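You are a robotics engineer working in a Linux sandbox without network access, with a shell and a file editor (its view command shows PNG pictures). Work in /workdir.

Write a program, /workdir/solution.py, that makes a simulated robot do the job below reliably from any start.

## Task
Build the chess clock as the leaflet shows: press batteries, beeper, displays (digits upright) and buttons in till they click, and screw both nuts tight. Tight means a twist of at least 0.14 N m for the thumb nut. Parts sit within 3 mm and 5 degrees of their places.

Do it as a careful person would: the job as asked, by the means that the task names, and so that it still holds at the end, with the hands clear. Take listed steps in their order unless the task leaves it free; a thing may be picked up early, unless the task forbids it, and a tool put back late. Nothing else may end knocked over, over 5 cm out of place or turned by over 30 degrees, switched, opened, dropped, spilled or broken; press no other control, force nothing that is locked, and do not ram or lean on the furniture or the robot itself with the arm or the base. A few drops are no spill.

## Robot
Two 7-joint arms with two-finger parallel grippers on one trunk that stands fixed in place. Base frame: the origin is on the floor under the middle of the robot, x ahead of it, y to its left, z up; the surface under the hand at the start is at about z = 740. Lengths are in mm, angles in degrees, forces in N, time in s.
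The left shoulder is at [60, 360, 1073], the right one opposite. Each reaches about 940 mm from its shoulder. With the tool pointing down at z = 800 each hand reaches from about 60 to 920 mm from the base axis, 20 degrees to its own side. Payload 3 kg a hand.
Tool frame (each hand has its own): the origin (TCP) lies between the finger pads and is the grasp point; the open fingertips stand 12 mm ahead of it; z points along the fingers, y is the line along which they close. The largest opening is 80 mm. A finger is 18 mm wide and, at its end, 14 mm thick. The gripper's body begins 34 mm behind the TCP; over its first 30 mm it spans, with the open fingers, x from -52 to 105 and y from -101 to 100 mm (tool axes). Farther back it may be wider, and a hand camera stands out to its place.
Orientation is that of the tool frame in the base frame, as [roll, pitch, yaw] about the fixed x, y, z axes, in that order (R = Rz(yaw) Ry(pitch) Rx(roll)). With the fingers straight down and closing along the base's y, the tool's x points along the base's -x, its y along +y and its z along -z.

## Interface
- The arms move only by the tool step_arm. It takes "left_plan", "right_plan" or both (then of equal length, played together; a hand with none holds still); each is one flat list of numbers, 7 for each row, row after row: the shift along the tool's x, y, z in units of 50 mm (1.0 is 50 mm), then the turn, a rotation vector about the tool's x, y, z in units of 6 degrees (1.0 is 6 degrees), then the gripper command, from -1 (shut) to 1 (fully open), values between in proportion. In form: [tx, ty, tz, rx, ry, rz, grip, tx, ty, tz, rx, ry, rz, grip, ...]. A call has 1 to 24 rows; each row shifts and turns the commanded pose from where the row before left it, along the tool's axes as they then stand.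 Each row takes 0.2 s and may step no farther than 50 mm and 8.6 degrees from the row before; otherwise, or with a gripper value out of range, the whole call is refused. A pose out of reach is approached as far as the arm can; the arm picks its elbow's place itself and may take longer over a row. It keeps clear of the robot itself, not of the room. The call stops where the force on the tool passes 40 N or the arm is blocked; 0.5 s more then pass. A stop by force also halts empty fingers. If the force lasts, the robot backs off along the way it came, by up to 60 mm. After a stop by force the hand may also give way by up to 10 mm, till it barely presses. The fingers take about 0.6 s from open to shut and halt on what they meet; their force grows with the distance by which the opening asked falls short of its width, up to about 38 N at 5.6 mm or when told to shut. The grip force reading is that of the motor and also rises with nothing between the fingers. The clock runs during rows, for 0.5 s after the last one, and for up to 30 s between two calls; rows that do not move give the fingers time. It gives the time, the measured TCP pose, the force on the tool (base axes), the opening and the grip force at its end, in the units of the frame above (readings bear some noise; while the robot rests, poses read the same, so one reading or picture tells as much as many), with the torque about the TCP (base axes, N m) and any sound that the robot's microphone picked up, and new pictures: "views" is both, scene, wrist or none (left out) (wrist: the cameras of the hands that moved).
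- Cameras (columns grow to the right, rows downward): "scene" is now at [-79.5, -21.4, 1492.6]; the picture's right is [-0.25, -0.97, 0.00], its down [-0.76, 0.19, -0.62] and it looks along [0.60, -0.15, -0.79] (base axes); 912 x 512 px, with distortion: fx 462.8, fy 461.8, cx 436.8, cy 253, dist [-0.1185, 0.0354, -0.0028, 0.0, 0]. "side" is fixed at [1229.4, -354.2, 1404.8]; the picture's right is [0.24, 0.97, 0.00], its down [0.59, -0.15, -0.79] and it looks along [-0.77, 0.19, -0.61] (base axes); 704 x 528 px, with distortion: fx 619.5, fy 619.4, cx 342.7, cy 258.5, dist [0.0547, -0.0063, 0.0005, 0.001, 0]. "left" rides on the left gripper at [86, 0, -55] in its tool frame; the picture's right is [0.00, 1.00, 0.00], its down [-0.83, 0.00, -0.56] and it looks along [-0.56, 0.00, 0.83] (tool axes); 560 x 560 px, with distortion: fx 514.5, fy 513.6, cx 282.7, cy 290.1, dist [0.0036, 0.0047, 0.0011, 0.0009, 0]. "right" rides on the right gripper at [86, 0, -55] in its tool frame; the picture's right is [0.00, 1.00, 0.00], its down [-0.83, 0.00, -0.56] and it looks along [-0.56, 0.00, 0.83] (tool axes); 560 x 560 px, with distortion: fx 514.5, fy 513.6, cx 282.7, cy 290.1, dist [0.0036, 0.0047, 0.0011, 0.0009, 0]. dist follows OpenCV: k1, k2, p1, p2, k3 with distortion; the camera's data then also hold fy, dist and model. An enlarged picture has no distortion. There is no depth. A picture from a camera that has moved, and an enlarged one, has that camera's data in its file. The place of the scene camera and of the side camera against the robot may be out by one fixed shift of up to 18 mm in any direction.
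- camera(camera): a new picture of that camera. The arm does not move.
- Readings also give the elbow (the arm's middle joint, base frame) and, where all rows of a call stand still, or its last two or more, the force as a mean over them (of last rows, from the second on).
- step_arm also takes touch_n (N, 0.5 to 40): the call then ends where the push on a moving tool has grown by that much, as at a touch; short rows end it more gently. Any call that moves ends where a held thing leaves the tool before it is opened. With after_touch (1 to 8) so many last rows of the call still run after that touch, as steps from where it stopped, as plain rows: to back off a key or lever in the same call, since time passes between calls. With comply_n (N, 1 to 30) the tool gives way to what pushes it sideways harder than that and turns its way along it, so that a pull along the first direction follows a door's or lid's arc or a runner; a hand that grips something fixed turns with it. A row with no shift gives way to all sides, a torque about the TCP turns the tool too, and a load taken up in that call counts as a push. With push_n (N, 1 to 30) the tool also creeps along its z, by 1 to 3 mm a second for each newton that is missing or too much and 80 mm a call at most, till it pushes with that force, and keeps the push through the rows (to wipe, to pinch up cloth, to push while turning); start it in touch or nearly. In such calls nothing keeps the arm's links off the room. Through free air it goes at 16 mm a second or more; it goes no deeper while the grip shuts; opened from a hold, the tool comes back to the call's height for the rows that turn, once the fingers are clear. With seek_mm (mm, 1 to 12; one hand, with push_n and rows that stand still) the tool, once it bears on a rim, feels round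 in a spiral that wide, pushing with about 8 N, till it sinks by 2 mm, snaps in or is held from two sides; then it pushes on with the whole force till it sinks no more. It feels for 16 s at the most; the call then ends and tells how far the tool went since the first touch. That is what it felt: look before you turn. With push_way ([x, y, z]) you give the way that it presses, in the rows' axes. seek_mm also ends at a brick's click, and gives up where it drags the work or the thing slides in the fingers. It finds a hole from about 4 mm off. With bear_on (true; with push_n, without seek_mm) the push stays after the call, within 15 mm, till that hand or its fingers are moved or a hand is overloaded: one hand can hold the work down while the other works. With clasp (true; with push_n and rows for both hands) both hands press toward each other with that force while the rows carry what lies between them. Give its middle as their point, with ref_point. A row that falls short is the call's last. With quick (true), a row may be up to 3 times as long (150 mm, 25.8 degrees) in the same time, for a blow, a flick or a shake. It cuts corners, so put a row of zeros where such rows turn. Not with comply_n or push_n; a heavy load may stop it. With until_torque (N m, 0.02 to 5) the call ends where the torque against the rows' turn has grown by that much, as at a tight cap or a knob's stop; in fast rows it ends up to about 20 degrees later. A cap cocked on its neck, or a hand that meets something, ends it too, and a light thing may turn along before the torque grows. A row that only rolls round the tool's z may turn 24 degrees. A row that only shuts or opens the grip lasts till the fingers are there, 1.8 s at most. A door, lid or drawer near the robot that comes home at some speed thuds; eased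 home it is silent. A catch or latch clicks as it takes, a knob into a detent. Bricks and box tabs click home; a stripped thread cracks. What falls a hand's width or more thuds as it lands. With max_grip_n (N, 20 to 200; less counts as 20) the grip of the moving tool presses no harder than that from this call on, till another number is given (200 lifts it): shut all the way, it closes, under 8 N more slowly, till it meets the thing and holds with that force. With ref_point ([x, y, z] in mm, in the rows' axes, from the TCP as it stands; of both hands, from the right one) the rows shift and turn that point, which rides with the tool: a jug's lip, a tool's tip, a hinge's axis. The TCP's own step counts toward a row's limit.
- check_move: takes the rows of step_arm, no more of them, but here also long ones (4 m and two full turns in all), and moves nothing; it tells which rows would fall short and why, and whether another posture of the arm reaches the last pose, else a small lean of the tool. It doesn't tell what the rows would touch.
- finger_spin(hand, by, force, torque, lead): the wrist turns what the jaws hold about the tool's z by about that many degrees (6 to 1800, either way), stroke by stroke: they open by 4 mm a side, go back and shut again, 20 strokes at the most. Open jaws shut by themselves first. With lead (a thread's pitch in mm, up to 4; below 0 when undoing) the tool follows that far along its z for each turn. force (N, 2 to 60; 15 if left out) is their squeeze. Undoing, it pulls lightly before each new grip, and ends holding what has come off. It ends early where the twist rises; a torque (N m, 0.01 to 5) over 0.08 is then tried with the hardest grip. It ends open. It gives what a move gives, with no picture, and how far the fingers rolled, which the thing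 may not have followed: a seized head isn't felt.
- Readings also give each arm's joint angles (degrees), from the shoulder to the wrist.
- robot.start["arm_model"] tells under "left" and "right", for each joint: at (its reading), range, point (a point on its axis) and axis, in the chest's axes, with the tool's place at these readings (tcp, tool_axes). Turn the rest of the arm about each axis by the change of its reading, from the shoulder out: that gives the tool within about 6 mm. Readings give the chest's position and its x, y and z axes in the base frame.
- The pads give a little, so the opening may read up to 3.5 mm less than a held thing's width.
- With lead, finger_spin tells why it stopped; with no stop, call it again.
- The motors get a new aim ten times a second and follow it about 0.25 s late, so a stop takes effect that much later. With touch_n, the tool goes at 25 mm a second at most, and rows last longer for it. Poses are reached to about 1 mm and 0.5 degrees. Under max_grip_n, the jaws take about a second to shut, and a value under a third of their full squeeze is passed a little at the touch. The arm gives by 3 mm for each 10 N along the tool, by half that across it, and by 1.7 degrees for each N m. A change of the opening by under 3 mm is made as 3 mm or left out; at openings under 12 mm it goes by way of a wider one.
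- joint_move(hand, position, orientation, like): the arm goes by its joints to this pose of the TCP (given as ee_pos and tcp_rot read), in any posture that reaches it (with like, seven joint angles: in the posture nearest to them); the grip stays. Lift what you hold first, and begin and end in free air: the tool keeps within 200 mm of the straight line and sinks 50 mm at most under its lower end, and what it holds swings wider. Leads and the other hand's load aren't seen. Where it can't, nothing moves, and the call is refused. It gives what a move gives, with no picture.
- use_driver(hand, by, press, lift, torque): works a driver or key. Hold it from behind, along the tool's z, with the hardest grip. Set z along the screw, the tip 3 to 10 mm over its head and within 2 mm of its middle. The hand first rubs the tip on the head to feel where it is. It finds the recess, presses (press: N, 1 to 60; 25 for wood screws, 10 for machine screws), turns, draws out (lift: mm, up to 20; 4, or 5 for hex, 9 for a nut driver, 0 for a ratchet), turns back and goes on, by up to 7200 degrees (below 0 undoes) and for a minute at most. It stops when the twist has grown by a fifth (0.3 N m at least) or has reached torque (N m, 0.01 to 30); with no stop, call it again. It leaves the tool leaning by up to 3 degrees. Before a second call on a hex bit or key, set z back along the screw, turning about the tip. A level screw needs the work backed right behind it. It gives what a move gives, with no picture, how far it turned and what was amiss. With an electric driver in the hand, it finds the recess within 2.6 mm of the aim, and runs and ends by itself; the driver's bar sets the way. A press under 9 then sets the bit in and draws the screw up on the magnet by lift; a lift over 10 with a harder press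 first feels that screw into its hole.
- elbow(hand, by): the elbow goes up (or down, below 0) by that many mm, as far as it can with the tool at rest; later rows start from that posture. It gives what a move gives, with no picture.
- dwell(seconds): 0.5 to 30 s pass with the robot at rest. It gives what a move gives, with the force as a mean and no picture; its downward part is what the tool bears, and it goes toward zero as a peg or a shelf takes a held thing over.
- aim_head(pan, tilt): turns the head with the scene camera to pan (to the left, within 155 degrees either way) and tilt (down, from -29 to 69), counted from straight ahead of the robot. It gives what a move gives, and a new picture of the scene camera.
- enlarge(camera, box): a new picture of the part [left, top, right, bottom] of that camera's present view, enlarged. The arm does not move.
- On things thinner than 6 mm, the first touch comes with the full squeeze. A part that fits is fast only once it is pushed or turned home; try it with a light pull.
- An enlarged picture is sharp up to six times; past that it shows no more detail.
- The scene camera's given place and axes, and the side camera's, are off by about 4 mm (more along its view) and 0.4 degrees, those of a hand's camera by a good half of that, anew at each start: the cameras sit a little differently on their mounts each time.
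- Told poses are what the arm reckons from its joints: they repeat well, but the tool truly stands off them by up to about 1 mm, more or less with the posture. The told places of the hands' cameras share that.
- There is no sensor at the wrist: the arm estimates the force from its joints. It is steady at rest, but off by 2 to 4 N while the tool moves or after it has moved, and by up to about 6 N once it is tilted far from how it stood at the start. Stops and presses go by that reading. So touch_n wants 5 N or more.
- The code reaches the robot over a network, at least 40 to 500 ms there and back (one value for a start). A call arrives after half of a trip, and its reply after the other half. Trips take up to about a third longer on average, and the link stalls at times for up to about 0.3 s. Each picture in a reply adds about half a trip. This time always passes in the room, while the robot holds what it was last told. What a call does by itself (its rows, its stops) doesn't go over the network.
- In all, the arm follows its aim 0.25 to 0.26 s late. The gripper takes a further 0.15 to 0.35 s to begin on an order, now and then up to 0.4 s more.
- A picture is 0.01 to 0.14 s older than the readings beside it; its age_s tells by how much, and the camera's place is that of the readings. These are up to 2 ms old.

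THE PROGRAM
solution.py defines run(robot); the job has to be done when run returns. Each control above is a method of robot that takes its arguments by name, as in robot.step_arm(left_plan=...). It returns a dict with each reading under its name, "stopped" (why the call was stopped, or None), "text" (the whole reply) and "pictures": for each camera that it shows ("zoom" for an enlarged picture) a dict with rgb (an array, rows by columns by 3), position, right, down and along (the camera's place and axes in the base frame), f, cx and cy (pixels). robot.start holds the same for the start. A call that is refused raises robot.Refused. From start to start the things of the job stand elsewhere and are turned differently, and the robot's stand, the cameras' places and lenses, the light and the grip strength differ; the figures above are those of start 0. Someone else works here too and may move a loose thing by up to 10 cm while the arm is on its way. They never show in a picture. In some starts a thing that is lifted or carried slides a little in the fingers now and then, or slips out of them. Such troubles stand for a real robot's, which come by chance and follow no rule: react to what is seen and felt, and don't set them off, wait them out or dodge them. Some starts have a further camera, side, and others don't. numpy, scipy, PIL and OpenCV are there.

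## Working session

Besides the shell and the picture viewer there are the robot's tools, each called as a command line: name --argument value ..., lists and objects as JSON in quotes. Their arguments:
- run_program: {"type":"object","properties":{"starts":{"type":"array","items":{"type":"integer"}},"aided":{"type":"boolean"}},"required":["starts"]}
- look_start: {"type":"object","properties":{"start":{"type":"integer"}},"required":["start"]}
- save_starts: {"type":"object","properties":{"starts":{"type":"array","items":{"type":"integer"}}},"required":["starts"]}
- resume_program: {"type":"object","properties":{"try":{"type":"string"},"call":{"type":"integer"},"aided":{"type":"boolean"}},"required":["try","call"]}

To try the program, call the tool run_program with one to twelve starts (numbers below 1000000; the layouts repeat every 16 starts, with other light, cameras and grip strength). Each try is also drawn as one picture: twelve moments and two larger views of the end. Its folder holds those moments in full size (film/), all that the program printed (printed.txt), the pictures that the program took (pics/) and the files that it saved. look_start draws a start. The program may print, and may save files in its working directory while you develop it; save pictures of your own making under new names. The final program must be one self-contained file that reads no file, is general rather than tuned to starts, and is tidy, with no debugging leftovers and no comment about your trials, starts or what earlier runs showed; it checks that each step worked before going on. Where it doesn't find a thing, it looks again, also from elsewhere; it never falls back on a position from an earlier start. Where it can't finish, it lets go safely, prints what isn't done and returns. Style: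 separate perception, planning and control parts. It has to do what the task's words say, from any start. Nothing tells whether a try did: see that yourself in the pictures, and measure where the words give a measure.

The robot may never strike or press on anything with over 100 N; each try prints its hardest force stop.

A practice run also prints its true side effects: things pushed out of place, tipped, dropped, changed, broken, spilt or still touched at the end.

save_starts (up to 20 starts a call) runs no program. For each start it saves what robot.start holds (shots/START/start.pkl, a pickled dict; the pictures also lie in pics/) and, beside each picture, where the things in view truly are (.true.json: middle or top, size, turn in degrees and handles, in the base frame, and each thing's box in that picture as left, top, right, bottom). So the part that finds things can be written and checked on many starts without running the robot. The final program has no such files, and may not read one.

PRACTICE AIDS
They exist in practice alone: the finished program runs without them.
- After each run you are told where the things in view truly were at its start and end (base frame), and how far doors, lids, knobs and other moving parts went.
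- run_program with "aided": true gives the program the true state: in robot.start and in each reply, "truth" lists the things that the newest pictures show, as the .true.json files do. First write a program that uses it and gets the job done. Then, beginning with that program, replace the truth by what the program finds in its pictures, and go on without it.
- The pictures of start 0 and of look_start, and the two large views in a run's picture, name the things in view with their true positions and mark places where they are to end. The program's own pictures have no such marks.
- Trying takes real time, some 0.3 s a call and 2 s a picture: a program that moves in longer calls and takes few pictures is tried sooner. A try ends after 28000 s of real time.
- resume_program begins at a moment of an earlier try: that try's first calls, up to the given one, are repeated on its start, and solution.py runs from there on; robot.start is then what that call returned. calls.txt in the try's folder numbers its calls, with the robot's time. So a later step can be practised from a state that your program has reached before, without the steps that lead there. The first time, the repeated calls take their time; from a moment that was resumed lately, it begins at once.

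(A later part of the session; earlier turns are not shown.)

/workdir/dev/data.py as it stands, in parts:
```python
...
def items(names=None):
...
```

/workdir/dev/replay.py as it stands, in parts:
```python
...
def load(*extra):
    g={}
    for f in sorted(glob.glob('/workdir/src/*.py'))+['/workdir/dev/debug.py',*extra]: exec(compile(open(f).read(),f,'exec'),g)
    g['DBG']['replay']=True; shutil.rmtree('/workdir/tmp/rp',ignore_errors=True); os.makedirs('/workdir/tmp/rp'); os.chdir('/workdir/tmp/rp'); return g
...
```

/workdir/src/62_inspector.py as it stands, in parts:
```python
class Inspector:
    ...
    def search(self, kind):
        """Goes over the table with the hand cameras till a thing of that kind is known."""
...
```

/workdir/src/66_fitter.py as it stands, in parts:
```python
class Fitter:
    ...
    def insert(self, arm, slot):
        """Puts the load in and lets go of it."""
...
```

```bash
cd /workdir && cat > dev/lg.py <<'E'
import pickle,sys,numpy as np
def records(path):
    with open(path,'rb') as f:
        while True:
            try: yield pickle.load(f)
            except EOFError: return
if __name__=='__main__':
    run,st,a,b=sys.argv[1],sys.argv[2],int(sys.argv[3]),int(sys.argv[4])
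    for n,name,k,r in records(f'/workdir/runs/{run}_start{st}/log.pkl'):
        if a<=n<=b and name not in('enlarge','camera'):
            if isinstance(r,str): print(n,name,r); continue
            h=k.get('hand') or ('left' if 'left_plan' in k else 'right')
            kk={x:(len(v)//7 if 'plan' in x else v) for x,v in k.items() if x not in('position','orientation','like','hand')}
            print(n,name[:6],kk,r[h+'_ee_pos'],r[h+'_tcp_rot'][2],'F',r[h+'_contact_force'],'T',r[h+'_wrist_torque'],'w',r[h+'_grip_width'],r[h+'_grasp_force'],(r['stopped'] or '')[:50],r.get('heard') or '')
E
python3 dev/lg.py 031 3 850 994 | cut -c1-230 | grep -v "plan': [0-9]*} .*w \(80\|79\)"
```

```text
852 step_a {'right_plan': 1} [581.4, -74.2, 821.8] -104.1 F [-1.7, -1.6, 0.7] T [0.14, -0.19, 0.05] w 18.6 35.4  
853 step_a {'right_plan': 6} [581.5, -74.1, 814.8] -104.1 F [-2.6, -2.0, 2.3] T [0.1, -0.31, 0.04] w 18.6 34.7  
854 step_a {'right_plan': 6} [581.5, -73.9, 809.6] -104.1 F [-2.9, -2.4, 3.2] T [0.2, -0.33, 0.05] w 18.6 34.6  
855 step_a {'right_plan': 12, 'touch_n': 6} [580.9, -74.3, 804.3] -104.1 F [-2.1, -3.1, 3.7] T [0.24, -0.21, 0.13] w 18.6 35.3 stopped in row 7 (right hand): the force on the to 
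856 finger {'by': 1080, 'force': 15, 'torque': 0.2, 'lead': 0.8} [580.3, -75.7, 802.2] 74.9 F [-2.4, -0.9, 0.0] T [0.15, -0.32, -0.04] w 30.1 0.1  
857 step_a {'right_plan': 5} [580.2, -75.3, 827.4] 74.9 F [0.3, -1.0, 0.3] T [0.09, -0.01, 0.07] w 30.1 0.0  
865 step_a {'right_plan': 14} [582.1, -75.3, 852.2] -89.1 F [-1.1, 0.2, -0.2] T [0.07, -0.07, 0.03] w 29.4 0.0  
866 step_a {'right_plan': 2} [582.1, -75.2, 852.1] -88.8 F [-1.1, 0.2, -0.2] T [0.08, -0.07, 0.03] w 29.4 0.2  
868 step_a {'right_plan': 2} [581.1, -75.8, 829.3] -88.8 F [-0.9, -1.5, 2.1] T [0.18, -0.06, 0.14] w 29.4 0.0  
869 step_a {'right_plan': 6} [581.1, -75.8, 822.1] -89.3 F [-1.0, -1.1, 2.0] T [0.04, -0.2, 0.08] w 29.4 0.0  
870 step_a {'right_plan': 5} [581.3, -75.8, 817.6] -89.3 F [-1.8, -1.8, 2.3] T [0.13, -0.19, 0.08] w 29.4 0.2  
871 step_a {'right_plan': 4, 'touch_n': 9} [581.1, -75.5, 802.6] -89.3 F [-1.2, -1.7, 1.6] T [0.2, -0.18, 0.09] w 29.4 0.1  
872 finger {'by': 1080, 'force': 15, 'torque': 0.2, 'lead': 0.8} [579.8, -77.9, 800.6] 90.5 F [-1.8, 1.1, 1.7] T [-0.09, -0.28, 0.07] w 31.0 0.2  
873 step_a {'right_plan': 5} [579.1, -78.1, 824.9] 90.5 F [-0.9, -1.5, -0.1] T [0.09, -0.12, 0.03] w 31.0 0.0  
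874 step_a {'right_plan': 14} [580.7, -75.6, 853.0] -179.3 F [-1.7, -0.7, -1.6] T [0.15, -0.25, -0.02] w 31.0 0.1  
875 step_a {'right_plan': 2} [580.5, -75.4, 852.2] -179.4 F [-2.1, -0.9, -1.1] T [0.1, -0.29, 0.07] w 31.0 0.0  
877 step_a {'right_plan': 2} [579.5, -77.5, 829.6] -179.4 F [-2.5, -0.8, 2.0] T [0.1, -0.25, 0.02] w 31.0 0.0  
878 step_a {'right_plan': 6} [580.2, -75.6, 822.4] -179.4 F [-2.9, -1.3, 2.3] T [0.05, -0.38, 0.12] w 31.0 0.0  
879 step_a {'right_plan': 6} [579.5, -76.7, 817.1] -179.4 F [-2.9, -1.3, 2.9] T [0.12, -0.36, 0.12] w 31.0 0.0  
880 step_a {'right_plan': 3, 'touch_n': 9} [579.6, -76.6, 802.1] -179.4 F [-1.2, -0.9, 3.5] T [0.09, -0.14, 0.03] w 31.0 0.1  
881 finger {'by': 1080, 'force': 15, 'torque': 0.2, 'lead': 0.8} [577.6, -76.5, 803.0] 147.2 F [0.0, 0.2, 2.2] T [-0.03, -0.02, 0.12] w 30.7 0.0  
882 step_a {'right_plan': 5} [577.4, -76.4, 828.6] 147.2 F [-2.2, -0.9, -1.0] T [0.22, -0.34, -0.03] w 30.7 0.0  
883 step_a {'right_plan': 18} [579.2, -76.2, 852.1] -89.4 F [-0.3, -1.3, 1.0] T [0.17, -0.14, 0.01] w 30.7 0.0  
884 step_a {'right_plan': 2} [579.5, -77.1, 852.1] -89.1 F [-0.5, -0.1, 1.2] T [0.08, -0.17, -0.01] w 30.7 0.0  
886 step_a {'right_plan': 2} [579.2, -76.8, 829.4] -89.2 F [0.6, -0.2, 2.1] T [0.07, -0.03, 0.07] w 30.7 0.0  
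887 step_a {'right_plan': 6} [579.3, -76.9, 822.6] -89.2 F [-0.6, 0.0, 1.6] T [0.09, -0.03, 0.19] w 30.7 0.0  
888 step_a {'right_plan': 6} [579.2, -76.8, 816.8] -89.2 F [-0.4, -0.4, 0.6] T [0.03, -0.1, 0.11] w 30.7 0.1  
889 step_a {'right_plan': 4, 'touch_n': 9} [579.2, -77.1, 801.8] -89.2 F [0.4, -1.5, 0.0] T [0.1, -0.04, 0.13] w 30.7 0.1  
890 finger {'by': 1080, 'force': 15, 'torque': 0.2, 'lead': 0.8} [579.0, -77.3, 802.2] -127.8 F [-0.6, -1.6, 2.0] T [0.16, -0.09, 0.01] w 30.7 0.1 the twist at the wrist rose to the torque asked fo 
891 step_a {'right_plan': 5} [578.7, -77.3, 827.4] -127.8 F [-1.1, -1.1, 0.1] T [0.11, -0.29, -0.01] w 30.7 0.0  
892 step_a {'right_plan': 8} [578.9, -76.9, 849.6] -89.8 F [-3.6, -0.2, -0.4] T [-0.06, -0.42, 0.02] w 30.7 0.3  
893 step_a {'right_plan': 2} [579.0, -77.0, 849.6] -90.0 F [-3.6, -0.8, 0.4] T [0.11, -0.43, -0.01] w 30.7 0.1  
895 step_a {'right_plan': 2} [579.6, -76.5, 827.3] -90.0 F [-3.0, -0.6, 2.8] T [0.05, -0.41, 0.03] w 30.7 0.2  
896 step_a {'right_plan': 6} [579.7, -76.7, 820.1] -90.0 F [-2.4, -0.9, 2.9] T [0.07, -0.24, 0.05] w 30.7 0.0  
897 step_a {'right_plan': 6} [579.8, -77.3, 815.4] -89.7 F [-2.1, -1.1, 2.8] T [0.0, -0.21, 0.09] w 30.7 0.1  
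898 step_a {'right_plan': 3, 'touch_n': 9} [579.8, -77.3, 799.9] -89.6 F [-3.0, -1.8, 1.6] T [0.21, -0.38, 0.1] w 30.7 0.0  
899 step_a {'right_plan': 1} [579.5, -77.3, 800.1] -89.7 F [-2.9, -1.6, 1.1] T [0.13, -0.18, 0.06] w 18.9 34.1  
900 step_a {'right_plan': 10, 'until_torque': 0.35, 'push_n': 12} [580.0, -76.6, 798.1] -119.6 F [-5.2, -1.4, 9.3] T [0.09, -0.18, 0.26] w 18.9 35.2  
901 step_a {'right_plan': 1} [579.9, -76.7, 798.0] -119.7 F [-1.8, -1.0, 0.2] T [0.07, -0.22, 0.15] w 30.1 0.0  
902 step_a {'right_plan': 5} [579.2, -77.4, 818.1] -119.7 F [-1.6, -0.8, -0.6] T [-0.04, -0.28, 0.0] w 30.1 0.1  
903 step_a {'right_plan': 6} [579.9, -76.9, 847.8] -89.6 F [-1.4, -1.6, 0.7] T [0.14, -0.16, 0.05] w 30.1 0.1  
904 step_a {'right_plan': 2} [579.7, -77.0, 848.9] -89.8 F [-1.5, -1.3, 1.4] T [0.18, -0.2, -0.03] w 30.1 0.0  
906 step_a {'right_plan': 2} [579.9, -76.7, 827.3] -89.7 F [-0.9, -2.8, 1.9] T [0.28, -0.2, 0.1] w 30.1 0.2  
907 step_a {'right_plan': 6} [579.8, -76.6, 819.7] -89.8 F [-0.6, -1.9, 2.5] T [0.29, -0.18, 0.11] w 30.1 0.0  
908 step_a {'right_plan': 5} [580.0, -76.9, 814.3] -89.8 F [-1.5, -1.5, 1.2] T [0.34, -0.2, 0.2] w 30.1 0.2  
909 step_a {'right_plan': 3, 'touch_n': 9} [580.1, -76.8, 799.3] -89.7 F [-0.9, -0.1, 1.7] T [0.04, -0.05, 0.23] w 30.1 0.1  
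910 step_a {'right_plan': 1} [579.6, -76.9, 799.3] -89.8 F [-0.5, 0.5, 1.4] T [0.07, 0.14, 0.17] w 18.9 34.9  
911 step_a {'right_plan': 10, 'until_torque': 0.28, 'push_n': 12} [580.2, -75.9, 797.0] -119.1 F [-4.8, -2.1, 11.4] T [0.14, -0.04, 0.33] w 18.9 34.7  
912 step_a {'right_plan': 1} [580.1, -75.9, 797.0] -119.2 F [-1.0, -1.4, 1.2] T [0.15, -0.13, 0.18] w 30.1 0.1  
913 step_a {'right_plan': 5} [579.9, -76.9, 816.5] -119.2 F [-1.2, -0.9, 1.6] T [0.12, -0.12, 0.02] w 30.1 0.0  
914 dwell {'seconds': 1} [579.9, -76.8, 816.4] -119.2 F [-1.3, -0.9, 1.7] T [0.11, -0.14, 0.02] w 30.1 0.2  
915 step_a {'right_plan': 17} [429.3, -597.8, 1002.2] 179.6 F [-2.2, -1.0, 1.1] T [0.16, -0.29, 0.08] w 30.1 0.1  
916 step_a {'right_plan': 2} [429.8, -600.3, 1001.8] 179.6 F [-1.2, -1.1, 0.5] T [0.17, -0.16, 0.07] w 30.1 0.1  
917 aim_he {'pan': -6, 'tilt': 47} [429.8, -600.2, 1001.9] 179.6 F [-1.3, -1.0, 0.4] T [0.16, -0.17, 0.07] w 30.1 0.1  
924 step_a {'right_plan': 16} [578.0, -76.8, 851.3] -88.9 F [-1.2, -0.9, 1.5] T [0.12, -0.14, 0.02] w 30.1 0.1  
925 step_a {'right_plan': 2} [580.8, -77.4, 851.4] -89.1 F [-1.5, -1.1, 1.4] T [0.18, -0.15, 0.06] w 30.1 0.1  
927 step_a {'right_plan': 2} [579.3, -76.8, 829.0] -89.0 F [-0.5, -2.3, 2.5] T [0.25, -0.06, 0.1] w 30.1 0.1  
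928 step_a {'right_plan': 6} [580.3, -77.0, 823.1] -89.1 F [0.1, -2.0, 2.6] T [0.32, -0.15, 0.11] w 30.1 0.0  
929 step_a {'right_plan': 6} [580.6, -77.2, 817.5] -89.1 F [0.7, -3.5, 3.1] T [0.43, 0.0, 0.16] w 30.1 0.0  
930 step_a {'right_plan': 4, 'touch_n': 9} [580.8, -77.1, 802.8] -89.1 F [0.5, -1.9, 1.3] T [0.22, 0.04, 0.15] w 30.1 0.0  
931 finger {'by': 1080, 'force': 15, 'torque': 0.2, 'lead': 0.8} [579.7, -77.0, 802.9] -112.2 F [-0.9, -0.6, 2.5] T [0.04, -0.08, 0.04] w 30.7 0.1 the twist at the wrist rose to the torque asked fo 
932 step_a {'right_plan': 5} [579.3, -77.1, 828.1] -112.2 F [-1.1, 0.1, -1.1] T [0.03, -0.16, 0.0] w 30.7 0.0  
933 step_a {'right_plan': 5} [580.5, -76.8, 849.8] -89.1 F [-0.1, -1.1, -0.6] T [0.16, -0.12, 0.02] w 30.7 0.0  
934 step_a {'right_plan': 2} [580.5, -76.7, 849.7] -89.2 F [-0.1, -1.3, -0.7] T [0.19, -0.12, 0.02] w 30.7 0.0  
936 step_a {'right_plan': 2} [579.8, -76.2, 827.6] -89.2 F [-0.6, 0.1, 1.2] T [0.06, -0.03, 0.16] w 30.7 0.0  
937 step_a {'right_plan': 7} [579.6, -77.2, 820.5] -89.7 F [-1.6, 0.7, 1.3] T [-0.06, -0.18, 0.07] w 30.7 0.0  
938 step_a {'right_plan': 6} [579.8, -77.1, 815.1] -89.2 F [-0.4, 0.3, 1.4] T [-0.04, -0.14, 0.05] w 30.7 0.0  
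939 step_a {'right_plan': 4, 'touch_n': 9} [579.8, -77.6, 800.0] -89.2 F [-1.8, -1.6, 1.2] T [0.17, -0.25, 0.19] w 30.7 0.0  
940 step_a {'right_plan': 1} [579.6, -77.6, 800.1] -89.2 F [-1.5, -1.0, 0.9] T [0.21, -0.38, 0.16] w 18.9 35.4  
941 step_a {'right_plan': 10, 'until_torque': 0.35, 'push_n': 12} [580.0, -76.7, 797.8] -118.9 F [-4.9, -1.5, 10.7] T [0.1, -0.18, 0.26] w 18.9 35.7  
942 step_a {'right_plan': 1} [580.0, -76.6, 797.8] -118.9 F [-1.6, -1.6, 1.1] T [0.12, -0.22, 0.1] w 30.1 0.0  
943 step_a {'right_plan': 5} [579.6, -77.8, 818.4] -119.4 F [-1.0, 0.1, -1.2] T [-0.04, -0.16, 0.11] w 30.1 0.1  
944 step_a {'right_plan': 6} [580.6, -77.4, 847.8] -89.4 F [-0.8, -0.1, 0.1] T [0.03, -0.15, 0.08] w 30.1 0.2  
945 step_a {'right_plan': 2} [580.4, -77.0, 849.1] -89.6 F [-1.5, -0.6, -0.5] T [0.11, -0.18, 0.0] w 30.1 0.0  
947 step_a {'right_plan': 2} [579.7, -76.6, 827.0] -89.6 F [-0.2, -1.4, 2.0] T [0.17, -0.19, 0.13] w 30.1 0.0  
948 step_a {'right_plan': 6} [579.7, -76.7, 819.8] -89.6 F [-0.5, -0.5, 2.2] T [0.05, -0.13, 0.01] w 30.1 0.0  
949 step_a {'right_plan': 5} [579.5, -76.0, 815.0] -89.3 F [-0.8, -1.2, 1.1] T [0.19, -0.14, 0.09] w 30.1 0.1  
950 step_a {'right_plan': 4, 'touch_n': 9} [579.8, -76.1, 800.5] -89.3 F [-0.9, -0.9, 2.3] T [0.12, -0.18, 0.18] w 30.1 0.1  
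951 step_a {'right_plan': 1} [579.7, -76.2, 800.4] -89.3 F [-2.0, -1.7, 2.8] T [0.17, -0.35, 0.21] w 18.9 35.3  
952 step_a {'right_plan': 10, 'until_torque': 0.28, 'push_n': 12} [580.3, -75.8, 798.4] -118.7 F [-3.0, -2.4, 12.1] T [0.08, -0.14, 0.29] w 18.9 34.7  
953 step_a {'right_plan': 1} [580.2, -75.8, 798.3] -118.8 F [-2.2, -1.8, 1.7] T [0.08, -0.17, 0.11] w 30.1 0.0  
954 step_a {'right_plan': 5} [579.2, -76.8, 818.3] -119.3 F [-0.9, -1.9, 0.0] T [0.19, -0.12, 0.12] w 30.1 0.1  
955 dwell {'seconds': 1} [579.3, -76.6, 818.3] -119.3 F [-0.9, -1.8, 0.1] T [0.19, -0.12, 0.12] w 30.1 0.0  
956 step_a {'right_plan': 16} [431.4, -599.3, 1003.0] 180.0 F [-0.9, -1.0, 1.5] T [0.06, -0.14, 0.0] w 30.1 0.0  
957 step_a {'right_plan': 2} [431.4, -599.3, 1001.3] -180.0 F [-0.7, -1.2, 1.7] T [0.07, -0.16, 0.04] w 30.1 0.0  
958 aim_he {'pan': -6, 'tilt': 47} [431.5, -599.4, 1001.3] -180.0 F [-0.7, -1.2, 1.6] T [0.07, -0.16, 0.04] w 30.1 0.1  
965 step_a {'right_plan': 16} [581.8, -78.1, 852.1] -89.0 F [0.9, -0.5, 0.5] T [0.02, 0.01, 0.11] w 30.1 0.1  
966 step_a {'right_plan': 2} [581.8, -78.1, 852.1] -89.0 F [0.8, -0.7, 0.5] T [0.04, 0.0, 0.11] w 30.1 0.0  
968 step_a {'right_plan': 2} [579.5, -76.6, 829.0] -88.9 F [-1.0, -1.4, 0.7] T [0.21, -0.18, 0.15] w 30.1 0.1  
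969 step_a {'right_plan': 6} [579.8, -76.6, 822.8] -88.9 F [-1.6, -1.3, 0.1] T [0.15, -0.18, 0.15] w 30.1 0.0  
970 step_a {'right_plan': 6} [579.9, -76.4, 817.7] -89.0 F [-1.5, -2.5, 1.3] T [0.3, -0.16, 0.12] w 30.1 0.1  
971 step_a {'right_plan': 3, 'touch_n': 9} [579.7, -76.0, 802.3] -88.9 F [-1.5, -1.8, 2.7] T [0.2, -0.3, 0.12] w 30.1 0.1  
972 finger {'by': 1080, 'force': 15, 'torque': 0.2, 'lead': 0.8} [579.4, -77.1, 802.4] -141.9 F [-0.2, -1.3, -1.2] T [0.16, -0.11, 0.03] w 30.4 0.1 the twist at the wrist rose to the torque asked fo 
973 step_a {'right_plan': 5} [579.6, -77.3, 827.1] -141.9 F [-0.4, -1.4, -0.9] T [0.1, -0.07, 0.03] w 30.4 0.0  
974 step_a {'right_plan': 10} [579.7, -76.5, 850.5] -89.3 F [-2.1, -1.1, -0.6] T [0.04, -0.33, 0.03] w 30.4 0.1  
975 step_a {'right_plan': 2} [579.8, -76.7, 850.2] -89.6 F [-2.4, -0.9, -0.5] T [0.02, -0.37, 0.05] w 30.4 0.0  
977 step_a {'right_plan': 2} [580.1, -77.0, 826.6] -89.6 F [-1.5, -2.9, 1.8] T [0.22, -0.31, 0.14] w 30.4 0.1  
978 step_a {'right_plan': 6} [579.9, -77.2, 820.4] -89.6 F [-1.6, -1.8, 0.9] T [0.23, -0.23, 0.14] w 30.4 0.1  
979 step_a {'right_plan': 6} [580.2, -77.2, 815.1] -89.6 F [-1.3, -1.7, 1.0] T [0.27, -0.21, 0.28] w 30.4 0.1  
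980 step_a {'right_plan': 3, 'touch_n': 9} [579.9, -77.0, 800.0] -89.6 F [-2.3, -2.2, 1.7] T [0.29, -0.29, 0.15] w 30.4 0.0  
981 step_a {'right_plan': 1} [579.7, -77.1, 800.0] -89.6 F [-1.0, -1.6, 1.6] T [0.28, -0.18, 0.12] w 18.9 35.1  
982 step_a {'right_plan': 10, 'until_torque': 0.35, 'push_n': 12} [580.5, -76.2, 798.0] -119.2 F [-6.9, -4.1, 10.4] T [0.34, -0.38, 0.35] w 18.9 35.1  
983 step_a {'right_plan': 1} [580.5, -76.2, 798.0] -119.3 F [-3.7, -3.1, 0.5] T [0.32, -0.44, 0.14] w 30.1 0.0  
984 step_a {'right_plan': 5} [579.9, -77.8, 818.3] -119.3 F [-2.7, -2.4, -0.4] T [0.32, -0.38, -0.03] w 30.1 0.1  
985 step_a {'right_plan': 6} [579.3, -77.3, 847.7] -89.5 F [0.8, -2.1, 1.6] T [0.2, -0.03, 0.03] w 30.1 0.1  
986 step_a {'right_plan': 2} [579.5, -76.4, 848.8] -89.7 F [1.2, -1.9, 1.1] T [0.18, 0.03, -0.03] w 30.1 0.1  
988 step_a {'right_plan': 2} [580.7, -77.5, 827.0] -89.7 F [-1.2, 0.1, 0.3] T [0.03, -0.19, 0.19] w 30.1 0.1  
989 step_a {'right_plan': 6} [580.0, -77.5, 819.5] -89.7 F [-1.8, -1.7, -0.8] T [0.13, -0.17, 0.1] w 30.1 0.1  
990 step_a {'right_plan': 5} [579.5, -77.5, 815.3] -89.6 F [-1.9, -1.2, -1.0] T [0.32, -0.23, 0.0] w 30.1 0.1  
991 step_a {'right_plan': 4, 'touch_n': 9} [579.4, -77.4, 800.5] -89.7 F [-1.5, -1.4, 0.1] T [0.08, -0.2, 0.14] w 30.1 0.0  
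992 step_a {'right_plan': 1} [579.4, -77.5, 800.7] -89.6 F [-1.3, -1.3, 0.3] T [0.05, -0.17, 0.17] w 18.9 35.3  
993 step_a {'right_plan': 10, 'until_torque': 0.28, 'push_n': 12} [579.6, -77.0, 800.9] -112.1 F [-1.2, -1.8, 0.1] T [0.12, -0.17, -0.01] w 18.6 35.2 stopped in row 9 (right hand): the torque grew by  
994 step_a {'right_plan': 1} [579.6, -77.0, 800.9] -112.0 F [-2.3, -2.0, 0.4] T [0.12, -0.26, 0.1] w 29.4 0.0  
```

```bash
cd /workdir && cat > dev/nuts.py <<'E'
import sys,glob,re; sys.path.insert(0,'dev')
from lg import records
for run in sys.argv[1:]:
  for d in sorted(glob.glob(f'runs/{run}_start*')):
    R=list(records(d+'/log.pkl')); out=[]
    for i,(n,name,k,r) in enumerate(R):
        if isinstance(r,str): continue
        h=k.get('hand') or ('left' if 'left_plan' in k else 'right')
        if name=='finger_spin':
            m=re.search(r'rolled: ([\d.]+)',r['text']); s=re.search(r'strokes: (\d+)',r['text'])
            out.append(f"\n  [{n}] spin {m[1]}/{s[1]}{'!' if r['stopped'] else ''}" if R[i-1][2].get('touch_n') not in (9,) else f"spin {m[1]}/{s[1]}{'!' if r['stopped'] else ''}")
        if 'until_torque' in k:
            p=R[i-1][3]; q=R[i+1][3]
            row=re.search(r'row (\d+)',r['stopped'] or '')
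            out.append(f"\n      tw{k['until_torque']} row {row and row[1]} w{p[h+'_grip_width']}/{r[h+'_grip_width']} g{p[h+'_grasp_force']} z{p[h+'_ee_pos'][2]}->{r[h+'_ee_pos'][2]} yaw{(r[h+'_tcp_rot'][2]-p[h+'_tcp_rot'][2]+180)%360-180:.0f} T{p[h+'_wrist_torque'][2]},{r[h+'_wrist_torque'][2]},{q[h+'_wrist_torque'][2]} F{r[h+'_contact_force'][2]}")
    print(d,' '.join(out))
E
python3 dev/nuts.py 029 030 031; grep -n "def nut_shape" -A12 src/25_parts.py
```

```text
106:def nut_shape():
107-    shape = Shape("brass", 1.0)
108-    shape.lathe(0, 0, [(5.8, 0), (5.8, 4.1), (9.9, 4.1), (9.9, 13.5), (9.55, 14)], [0, 2, 3, 4])
109-    for z in (0, 14):
110-        shape.spot(0, 0, 2.8, z, "any")
111-    return shape
112-
113-
114-def plunger_shape(colour):
115-    shape = Shape(colour, 1.0)
116-    shape.lathe(0, 0, [(3, 0), (4, 1.3), (4, 25)], [1], "any")
117-    shape.lathe(0, 0, [(11, 25), (11, 35), (9, 37)], [0, 1, 2])
118-    return shapeTraceback (most recent call last):
  File "/workdir/dev/nuts.py", line 15, in <module>
    out.append(f"\n      tw{k['until_torque']} row {row and row[1]} w{p[h+'_grip_width']}/{r[h+'_grip_width']} g{p[h+'_grasp_force']} z{p[h+'_ee_pos'][2]}->{r[h+'_ee_pos'][2]} yaw{(r[h+'_tcp_rot'][2]-p[h+'_tcp_rot'][2]+180)%360-180:.0f} T{p[h+'_wrist_torque'][2]},{r[h+'_wrist_torque'][2]},{q[h+'_wrist_torque'][2]} F{r[h+'_contact_force'][2]}")
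                                                                                                                                                                                                                                                                                                   ~^^^^^^^^^^^^^^^^^^^
KeyError: 'right_wrist_torque'
```

```bash
cd /workdir && ls runs | tr '\n' ' '; sed -i "s/p=R\[i-1\]\[3\]; q=R\[i+1\]\[3\]/p=R[i-1][3]; q=R[i+1][3]; p=p if h+'_wrist_torque' in p else {**p,h+'_wrist_torque':[0,0,None]}; q=q if h+'_wrist_torque' in q else {**q,h+'_wrist_torque':[0,0,None]}/" dev/nuts.py; python3 dev/nuts.py 028 029 030 031 2>&1 | cut -c1-200 | tail -90
```

```text
002_start5 003_start4 004_start4 005_start6 006_start4 007_start4 008_start4 009_start16 009_start17 010_start16 010_start18 010_start19 010_start21 010_start23 010_start24 010_start25 010_start26 010_start27 010_start28 010_start29 010_start30 011_start0 012_start0 013_start4 014_start4 015_start4 016_start4 017_start4 018_start4 019_start4 020_start4 021_start4 022_start4 023_start20 023_start22 024_start4 024_start5 025_start5 025_start6 026_start6 027_start6 028_start6 029_start6 030_start0 030_start1 030_start2 030_start3 031_start0 031_start1 031_start3 031_start7 031_start8 031_start9       tw0.14 row None w30.1/30.1 g0.0 z797.9->798.0 yaw-48 T-0.05,-0.16,-0.16 F0.2 
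      tw0.14 row None w30.1/30.1 g0.1 z798.0->798.1 yaw-48 T0.1,-0.11,-0.1 F-1.0 
      tw0.14 row 4 w30.1/30.1 g0.1 z798.1->798.1 yaw-6 T-0.13,0.02,0.03 F-1.0 
      tw0.17 row None w30.1/30.1 g0.0 z798.2->798.3 yaw-48 T0.04,-0.01,-0.01 F-1.2 
      tw0.17 row None w30.1/30.1 g0.0 z798.3->798.2 yaw-48 T0.02,-0.02,-0.02 F-0.1 
      tw0.17 row 13 w30.1/30.1 g0.2 z798.1->797.9 yaw-24 T-0.13,-0.07,-0.06 F-0.7 
      tw0.2 row None w30.1/30.1 g0.1 z798.1->798.3 yaw-48 T-0.03,0.01,0.01 F-1.1 
      tw0.2 row None w30.1/30.1 g0.1 z797.8->798.3 yaw-48 T-0.07,0.03,0.04 F0.0 
      tw0.2 row None w30.1/30.1 g0.0 z798.5->798.4 yaw-48 T-0.13,-0.16,-0.16 F-0.6 
      tw0.25 row None w0.0/0.0 g33.9 z798.1->798.0 yaw-48 T-0.1,-0.07,-0.07 F0.7 
      tw0.25 row None w0.0/0.0 g33.9 z798.5->798.1 yaw-48 T-0.02,-0.08,-0.07 F-1.8 
      tw0.25 row None w0.0/0.0 g34.1 z798.0->798.1 yaw-48 T-0.11,0.02,0.02 F-0.1 
      tw0.3 row None w0.0/0.0 g34.0 z798.1->798.0 yaw-48 T-0.19,-0.1,-0.06 F-0.1 
      tw0.3 row None w0.0/0.0 g34.0 z797.8->798.2 yaw-48 T0.0,0.04,0.02 F-0.4 
      tw0.3 row None w0.0/0.0 g34.0 z798.2->798.5 yaw-48 T-0.08,0.04,0.04 F-0.4 
      tw0.35 row None w0.0/0.0 g34.1 z798.3->798.2 yaw-48 T-0.1,-0.12,-0.05 F0.0 
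      tw0.35 row None w0.0/0.0 g34.0 z798.0->798.2 yaw-48 T-0.07,-0.1,-0.1 F-0.6 
      tw0.35 row None w0.0/0.0 g33.7 z798.3->798.4 yaw-48 T-0.08,-0.09,-0.09 F-1.0
runs/029_start6 
  [116] spin 1080.0/7 
  [118] spin 910.0/6 
  [120] spin 388.0/8 
  [122] spin 441.0/8 
  [124] spin 408.0/7! 
      tw0.25 row 3 w18.6/18.6 g43.4 z798.8->798.8 yaw-2 T-0.03,-0.07,None F0.6 
      tw0.3 row 2 w18.6/18.6 g44.3 z798.9->798.9 yaw-1 T-0.13,-0.19,None F-0.5 
      tw0.35 row 3 w18.6/18.6 g43.9 z799.1->798.8 yaw-6 T-0.06,-0.08,None F0.2 
      tw0.4 row 3 w18.6/18.6 g43.9 z798.8->798.5 yaw-4 T-0.11,-0.07,None F-0.5 
      tw0.45 row 3 w18.6/18.6 g44.2 z798.7->798.2 yaw-5 T-0.25,-0.08,None F0.0 
      tw0.5 row None w18.6/18.9 g43.5 z799.5->796.6 yaw-47 T0.01,0.18,None F10.2 
      tw0.6 row None w18.6/18.6 g44.3 z795.5->795.0 yaw-47 T-0.13,0.09,None F11.7 
      tw0.8 row None w19.2/18.9 g44.3 z794.4->793.1 yaw-48 T-0.05,0.01,None F12.4 
      tw1.2 row None w19.2/18.9 g43.2 z793.5->792.9 yaw-48 T-0.18,0.16,None F12.4
runs/030_start0 
runs/030_start1 
runs/030_start2 
  [783] spin 1080.0/7 spin 1080.0/7 spin 900.0/6 spin 244.0/8! 
      tw0.35 row None w18.6/18.8 g39.9 z799.0->797.5 yaw-30 T0.17,0.2,0.11 F12.0 
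      tw0.28 row 4 w18.6/18.6 g40.5 z799.7->799.0 yaw-9 T0.04,-0.04,0.01 F3.9 
  [869] spin 1080.0/7 spin 1080.0/7 spin 774.0/9! 
      tw0.35 row None w18.6/18.6 g39.8 z799.1->797.6 yaw-30 T0.21,0.34,0.15 F10.1 
      tw0.28 row 3 w18.6/18.6 g40.2 z798.7->798.6 yaw-3 T0.08,-0.08,0.01 F4.4
runs/030_start3 
  [1105] spin 1080.0/7 spin 990.0/7 spin 120.0/5! 
      tw0.35 row 3 w18.6/18.9 g34.9 z799.7->799.2 yaw-7 T0.2,0.06,0.13 F1.1 
  [1169] spin 1080.0/7 spin 1080.0/7 spin 115.0/5! 
      tw0.35 row None w18.9/18.9 g34.6 z799.1->797.5 yaw-30 T0.11,0.22,0.07 F11.5 
      tw0.28 row 5 w18.9/18.6 g34.5 z799.9->798.9 yaw-13 T-0.14,0.01,0.13 F2.4
runs/031_start0 
  [781] spin 1070.0/7 spin 1080.0/7 spin 418.0/7! 
      tw0.35 row None w18.7/18.7 g38.2 z799.4->797.2 yaw-30 T0.26,0.31,0.26 F10.2 
      tw0.28 row 3 w18.7/18.3 g38.4 z800.4->800.7 yaw-5 T0.09,0.1,0.13 F2.8 
  [890] spin 1060.0/7 spin 980.0/6 spin 195.0/3! 
      tw0.35 row None w18.7/18.7 g38.1 z800.8->800.7 yaw-30 T0.31,0.4,0.21 F13.4 
      tw0.28 row 7 w18.7/18.7 g38.4 z799.8->798.1 yaw-18 T0.15,0.24,0.44 F1.1
runs/031_start1 
  [630] spin 1040.0/7 spin 1000.0/7 spin 170.0/3! 
      tw0.35 row 5 w18.9/18.9 g34.3 z799.0->797.9 yaw-10 T-0.08,0.21,0.2 F0.3 
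  [697] spin 1050.0/7 spin 1080.0/7 spin 821.0/8 spin 1000.0/6 spin 927.0/9! 
      tw0.35 row 9 w18.9/18.9 g34.4 z799.8->797.0 yaw-24 T-0.08,0.01,0.0 F-0.2
runs/031_start3 
  [780] spin 1080.0/7 spin 1080.0/7 spin 195.0/4! 
      tw0.35 row None w18.9/18.9 g35.3 z799.6->797.6 yaw-30 T0.2,0.21,0.14 F10.8 
      tw0.28 row 3 w18.6/18.9 g35.2 z800.2->799.6 yaw-7 T0.15,0.04,0.14 F1.2 
  [856] spin 1080.0/7 spin 1080.0/7 spin 351.0/8 spin 40.0/2! 
      tw0.35 row None w18.9/18.9 g34.1 z800.1->798.1 yaw-30 T0.06,0.26,0.15 F9.3 
      tw0.28 row None w18.9/18.9 g34.9 z799.3->797.0 yaw-29 T0.17,0.33,0.18 F11.4 spin 256.0/6! 
      tw0.35 row None w18.9/18.9 g35.4 z800.1->797.8 yaw-30 T0.16,0.26,0.1 F10.7 
      tw0.28 row None w18.9/18.9 g35.3 z800.4->798.4 yaw-29 T0.21,0.29,0.11 F12.1 spin 412.0/6! 
      tw0.35 row None w18.9/18.9 g35.1 z800.0->798.0 yaw-30 T0.12,0.35,0.14 F10.4 
      tw0.28 row 9 w18.9/18.6 g35.3 z800.7->800.9 yaw-22 T0.17,-0.01,0.1 F0.1
runs/031_start7 
  [854] spin 1070.0/7 spin 1070.0/7 spin 980.0/6 spin 564.0/8! 
      tw0.35 row None w18.9/18.9 g33.5 z799.5->796.5 yaw-30 T-0.19,-0.05,-0.16 F8.8 
      tw0.28 row 3 w18.6/18.6 g33.8 z799.6->799.1 yaw-4 T-0.19,-0.09,-0.18 F0.8 
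  [938] spin 1080.0/7 spin 1080.0/7 spin 240.0/7! 
      tw0.35 row None w18.9/18.9 g34.2 z800.2->797.1 yaw-30 T-0.31,-0.24,-0.26 F12.1 
      tw0.28 row 6 w18.9/18.9 g34.5 z799.8->798.5 yaw-15 T-0.3,-0.35,-0.39 F1.0
runs/031_start8 
  [795] spin 1060.0/7 spin 970.0/6 spin 389.0/7! 
      tw0.35 row None w18.6/18.6 g43.0 z799.8->797.9 yaw-30 T0.06,0.36,0.17 F11.2 
      tw0.28 row 3 w18.6/18.6 g43.2 z800.0->799.8 yaw-4 T-0.06,0.03,0.1 F1.8 
  [870] spin 1080.0/7 spin 990.0/7 spin 78.0/3! 
      tw0.35 row 3 w18.9/18.6 g43.1 z799.4->798.7 yaw-7 T-0.06,-0.08,-0.07 F1.8
runs/031_start9 
  [695] spin 1070.0/7 spin 1080.0/7 spin 1010.0/7 spin 1080.0/7 spin 602.0/7! 
      tw0.35 row None w19.0/18.8 g34.0 z800.5->797.7 yaw-29 T0.16,0.13,-0.03 F11.1 
      tw0.28 row 10 w18.8/18.8 g34.0 z799.2->796.6 yaw-25 T0.05,-0.08,-0.03 F2.5 
  [838] spin 1060.0/7 spin 1050.0/7 spin 241.0/4! 
      tw0.35 row 5 w18.7/18.8 g34.5 z799.3->798.4 yaw-12 T0.22,0.24,0.29 F3.9
```

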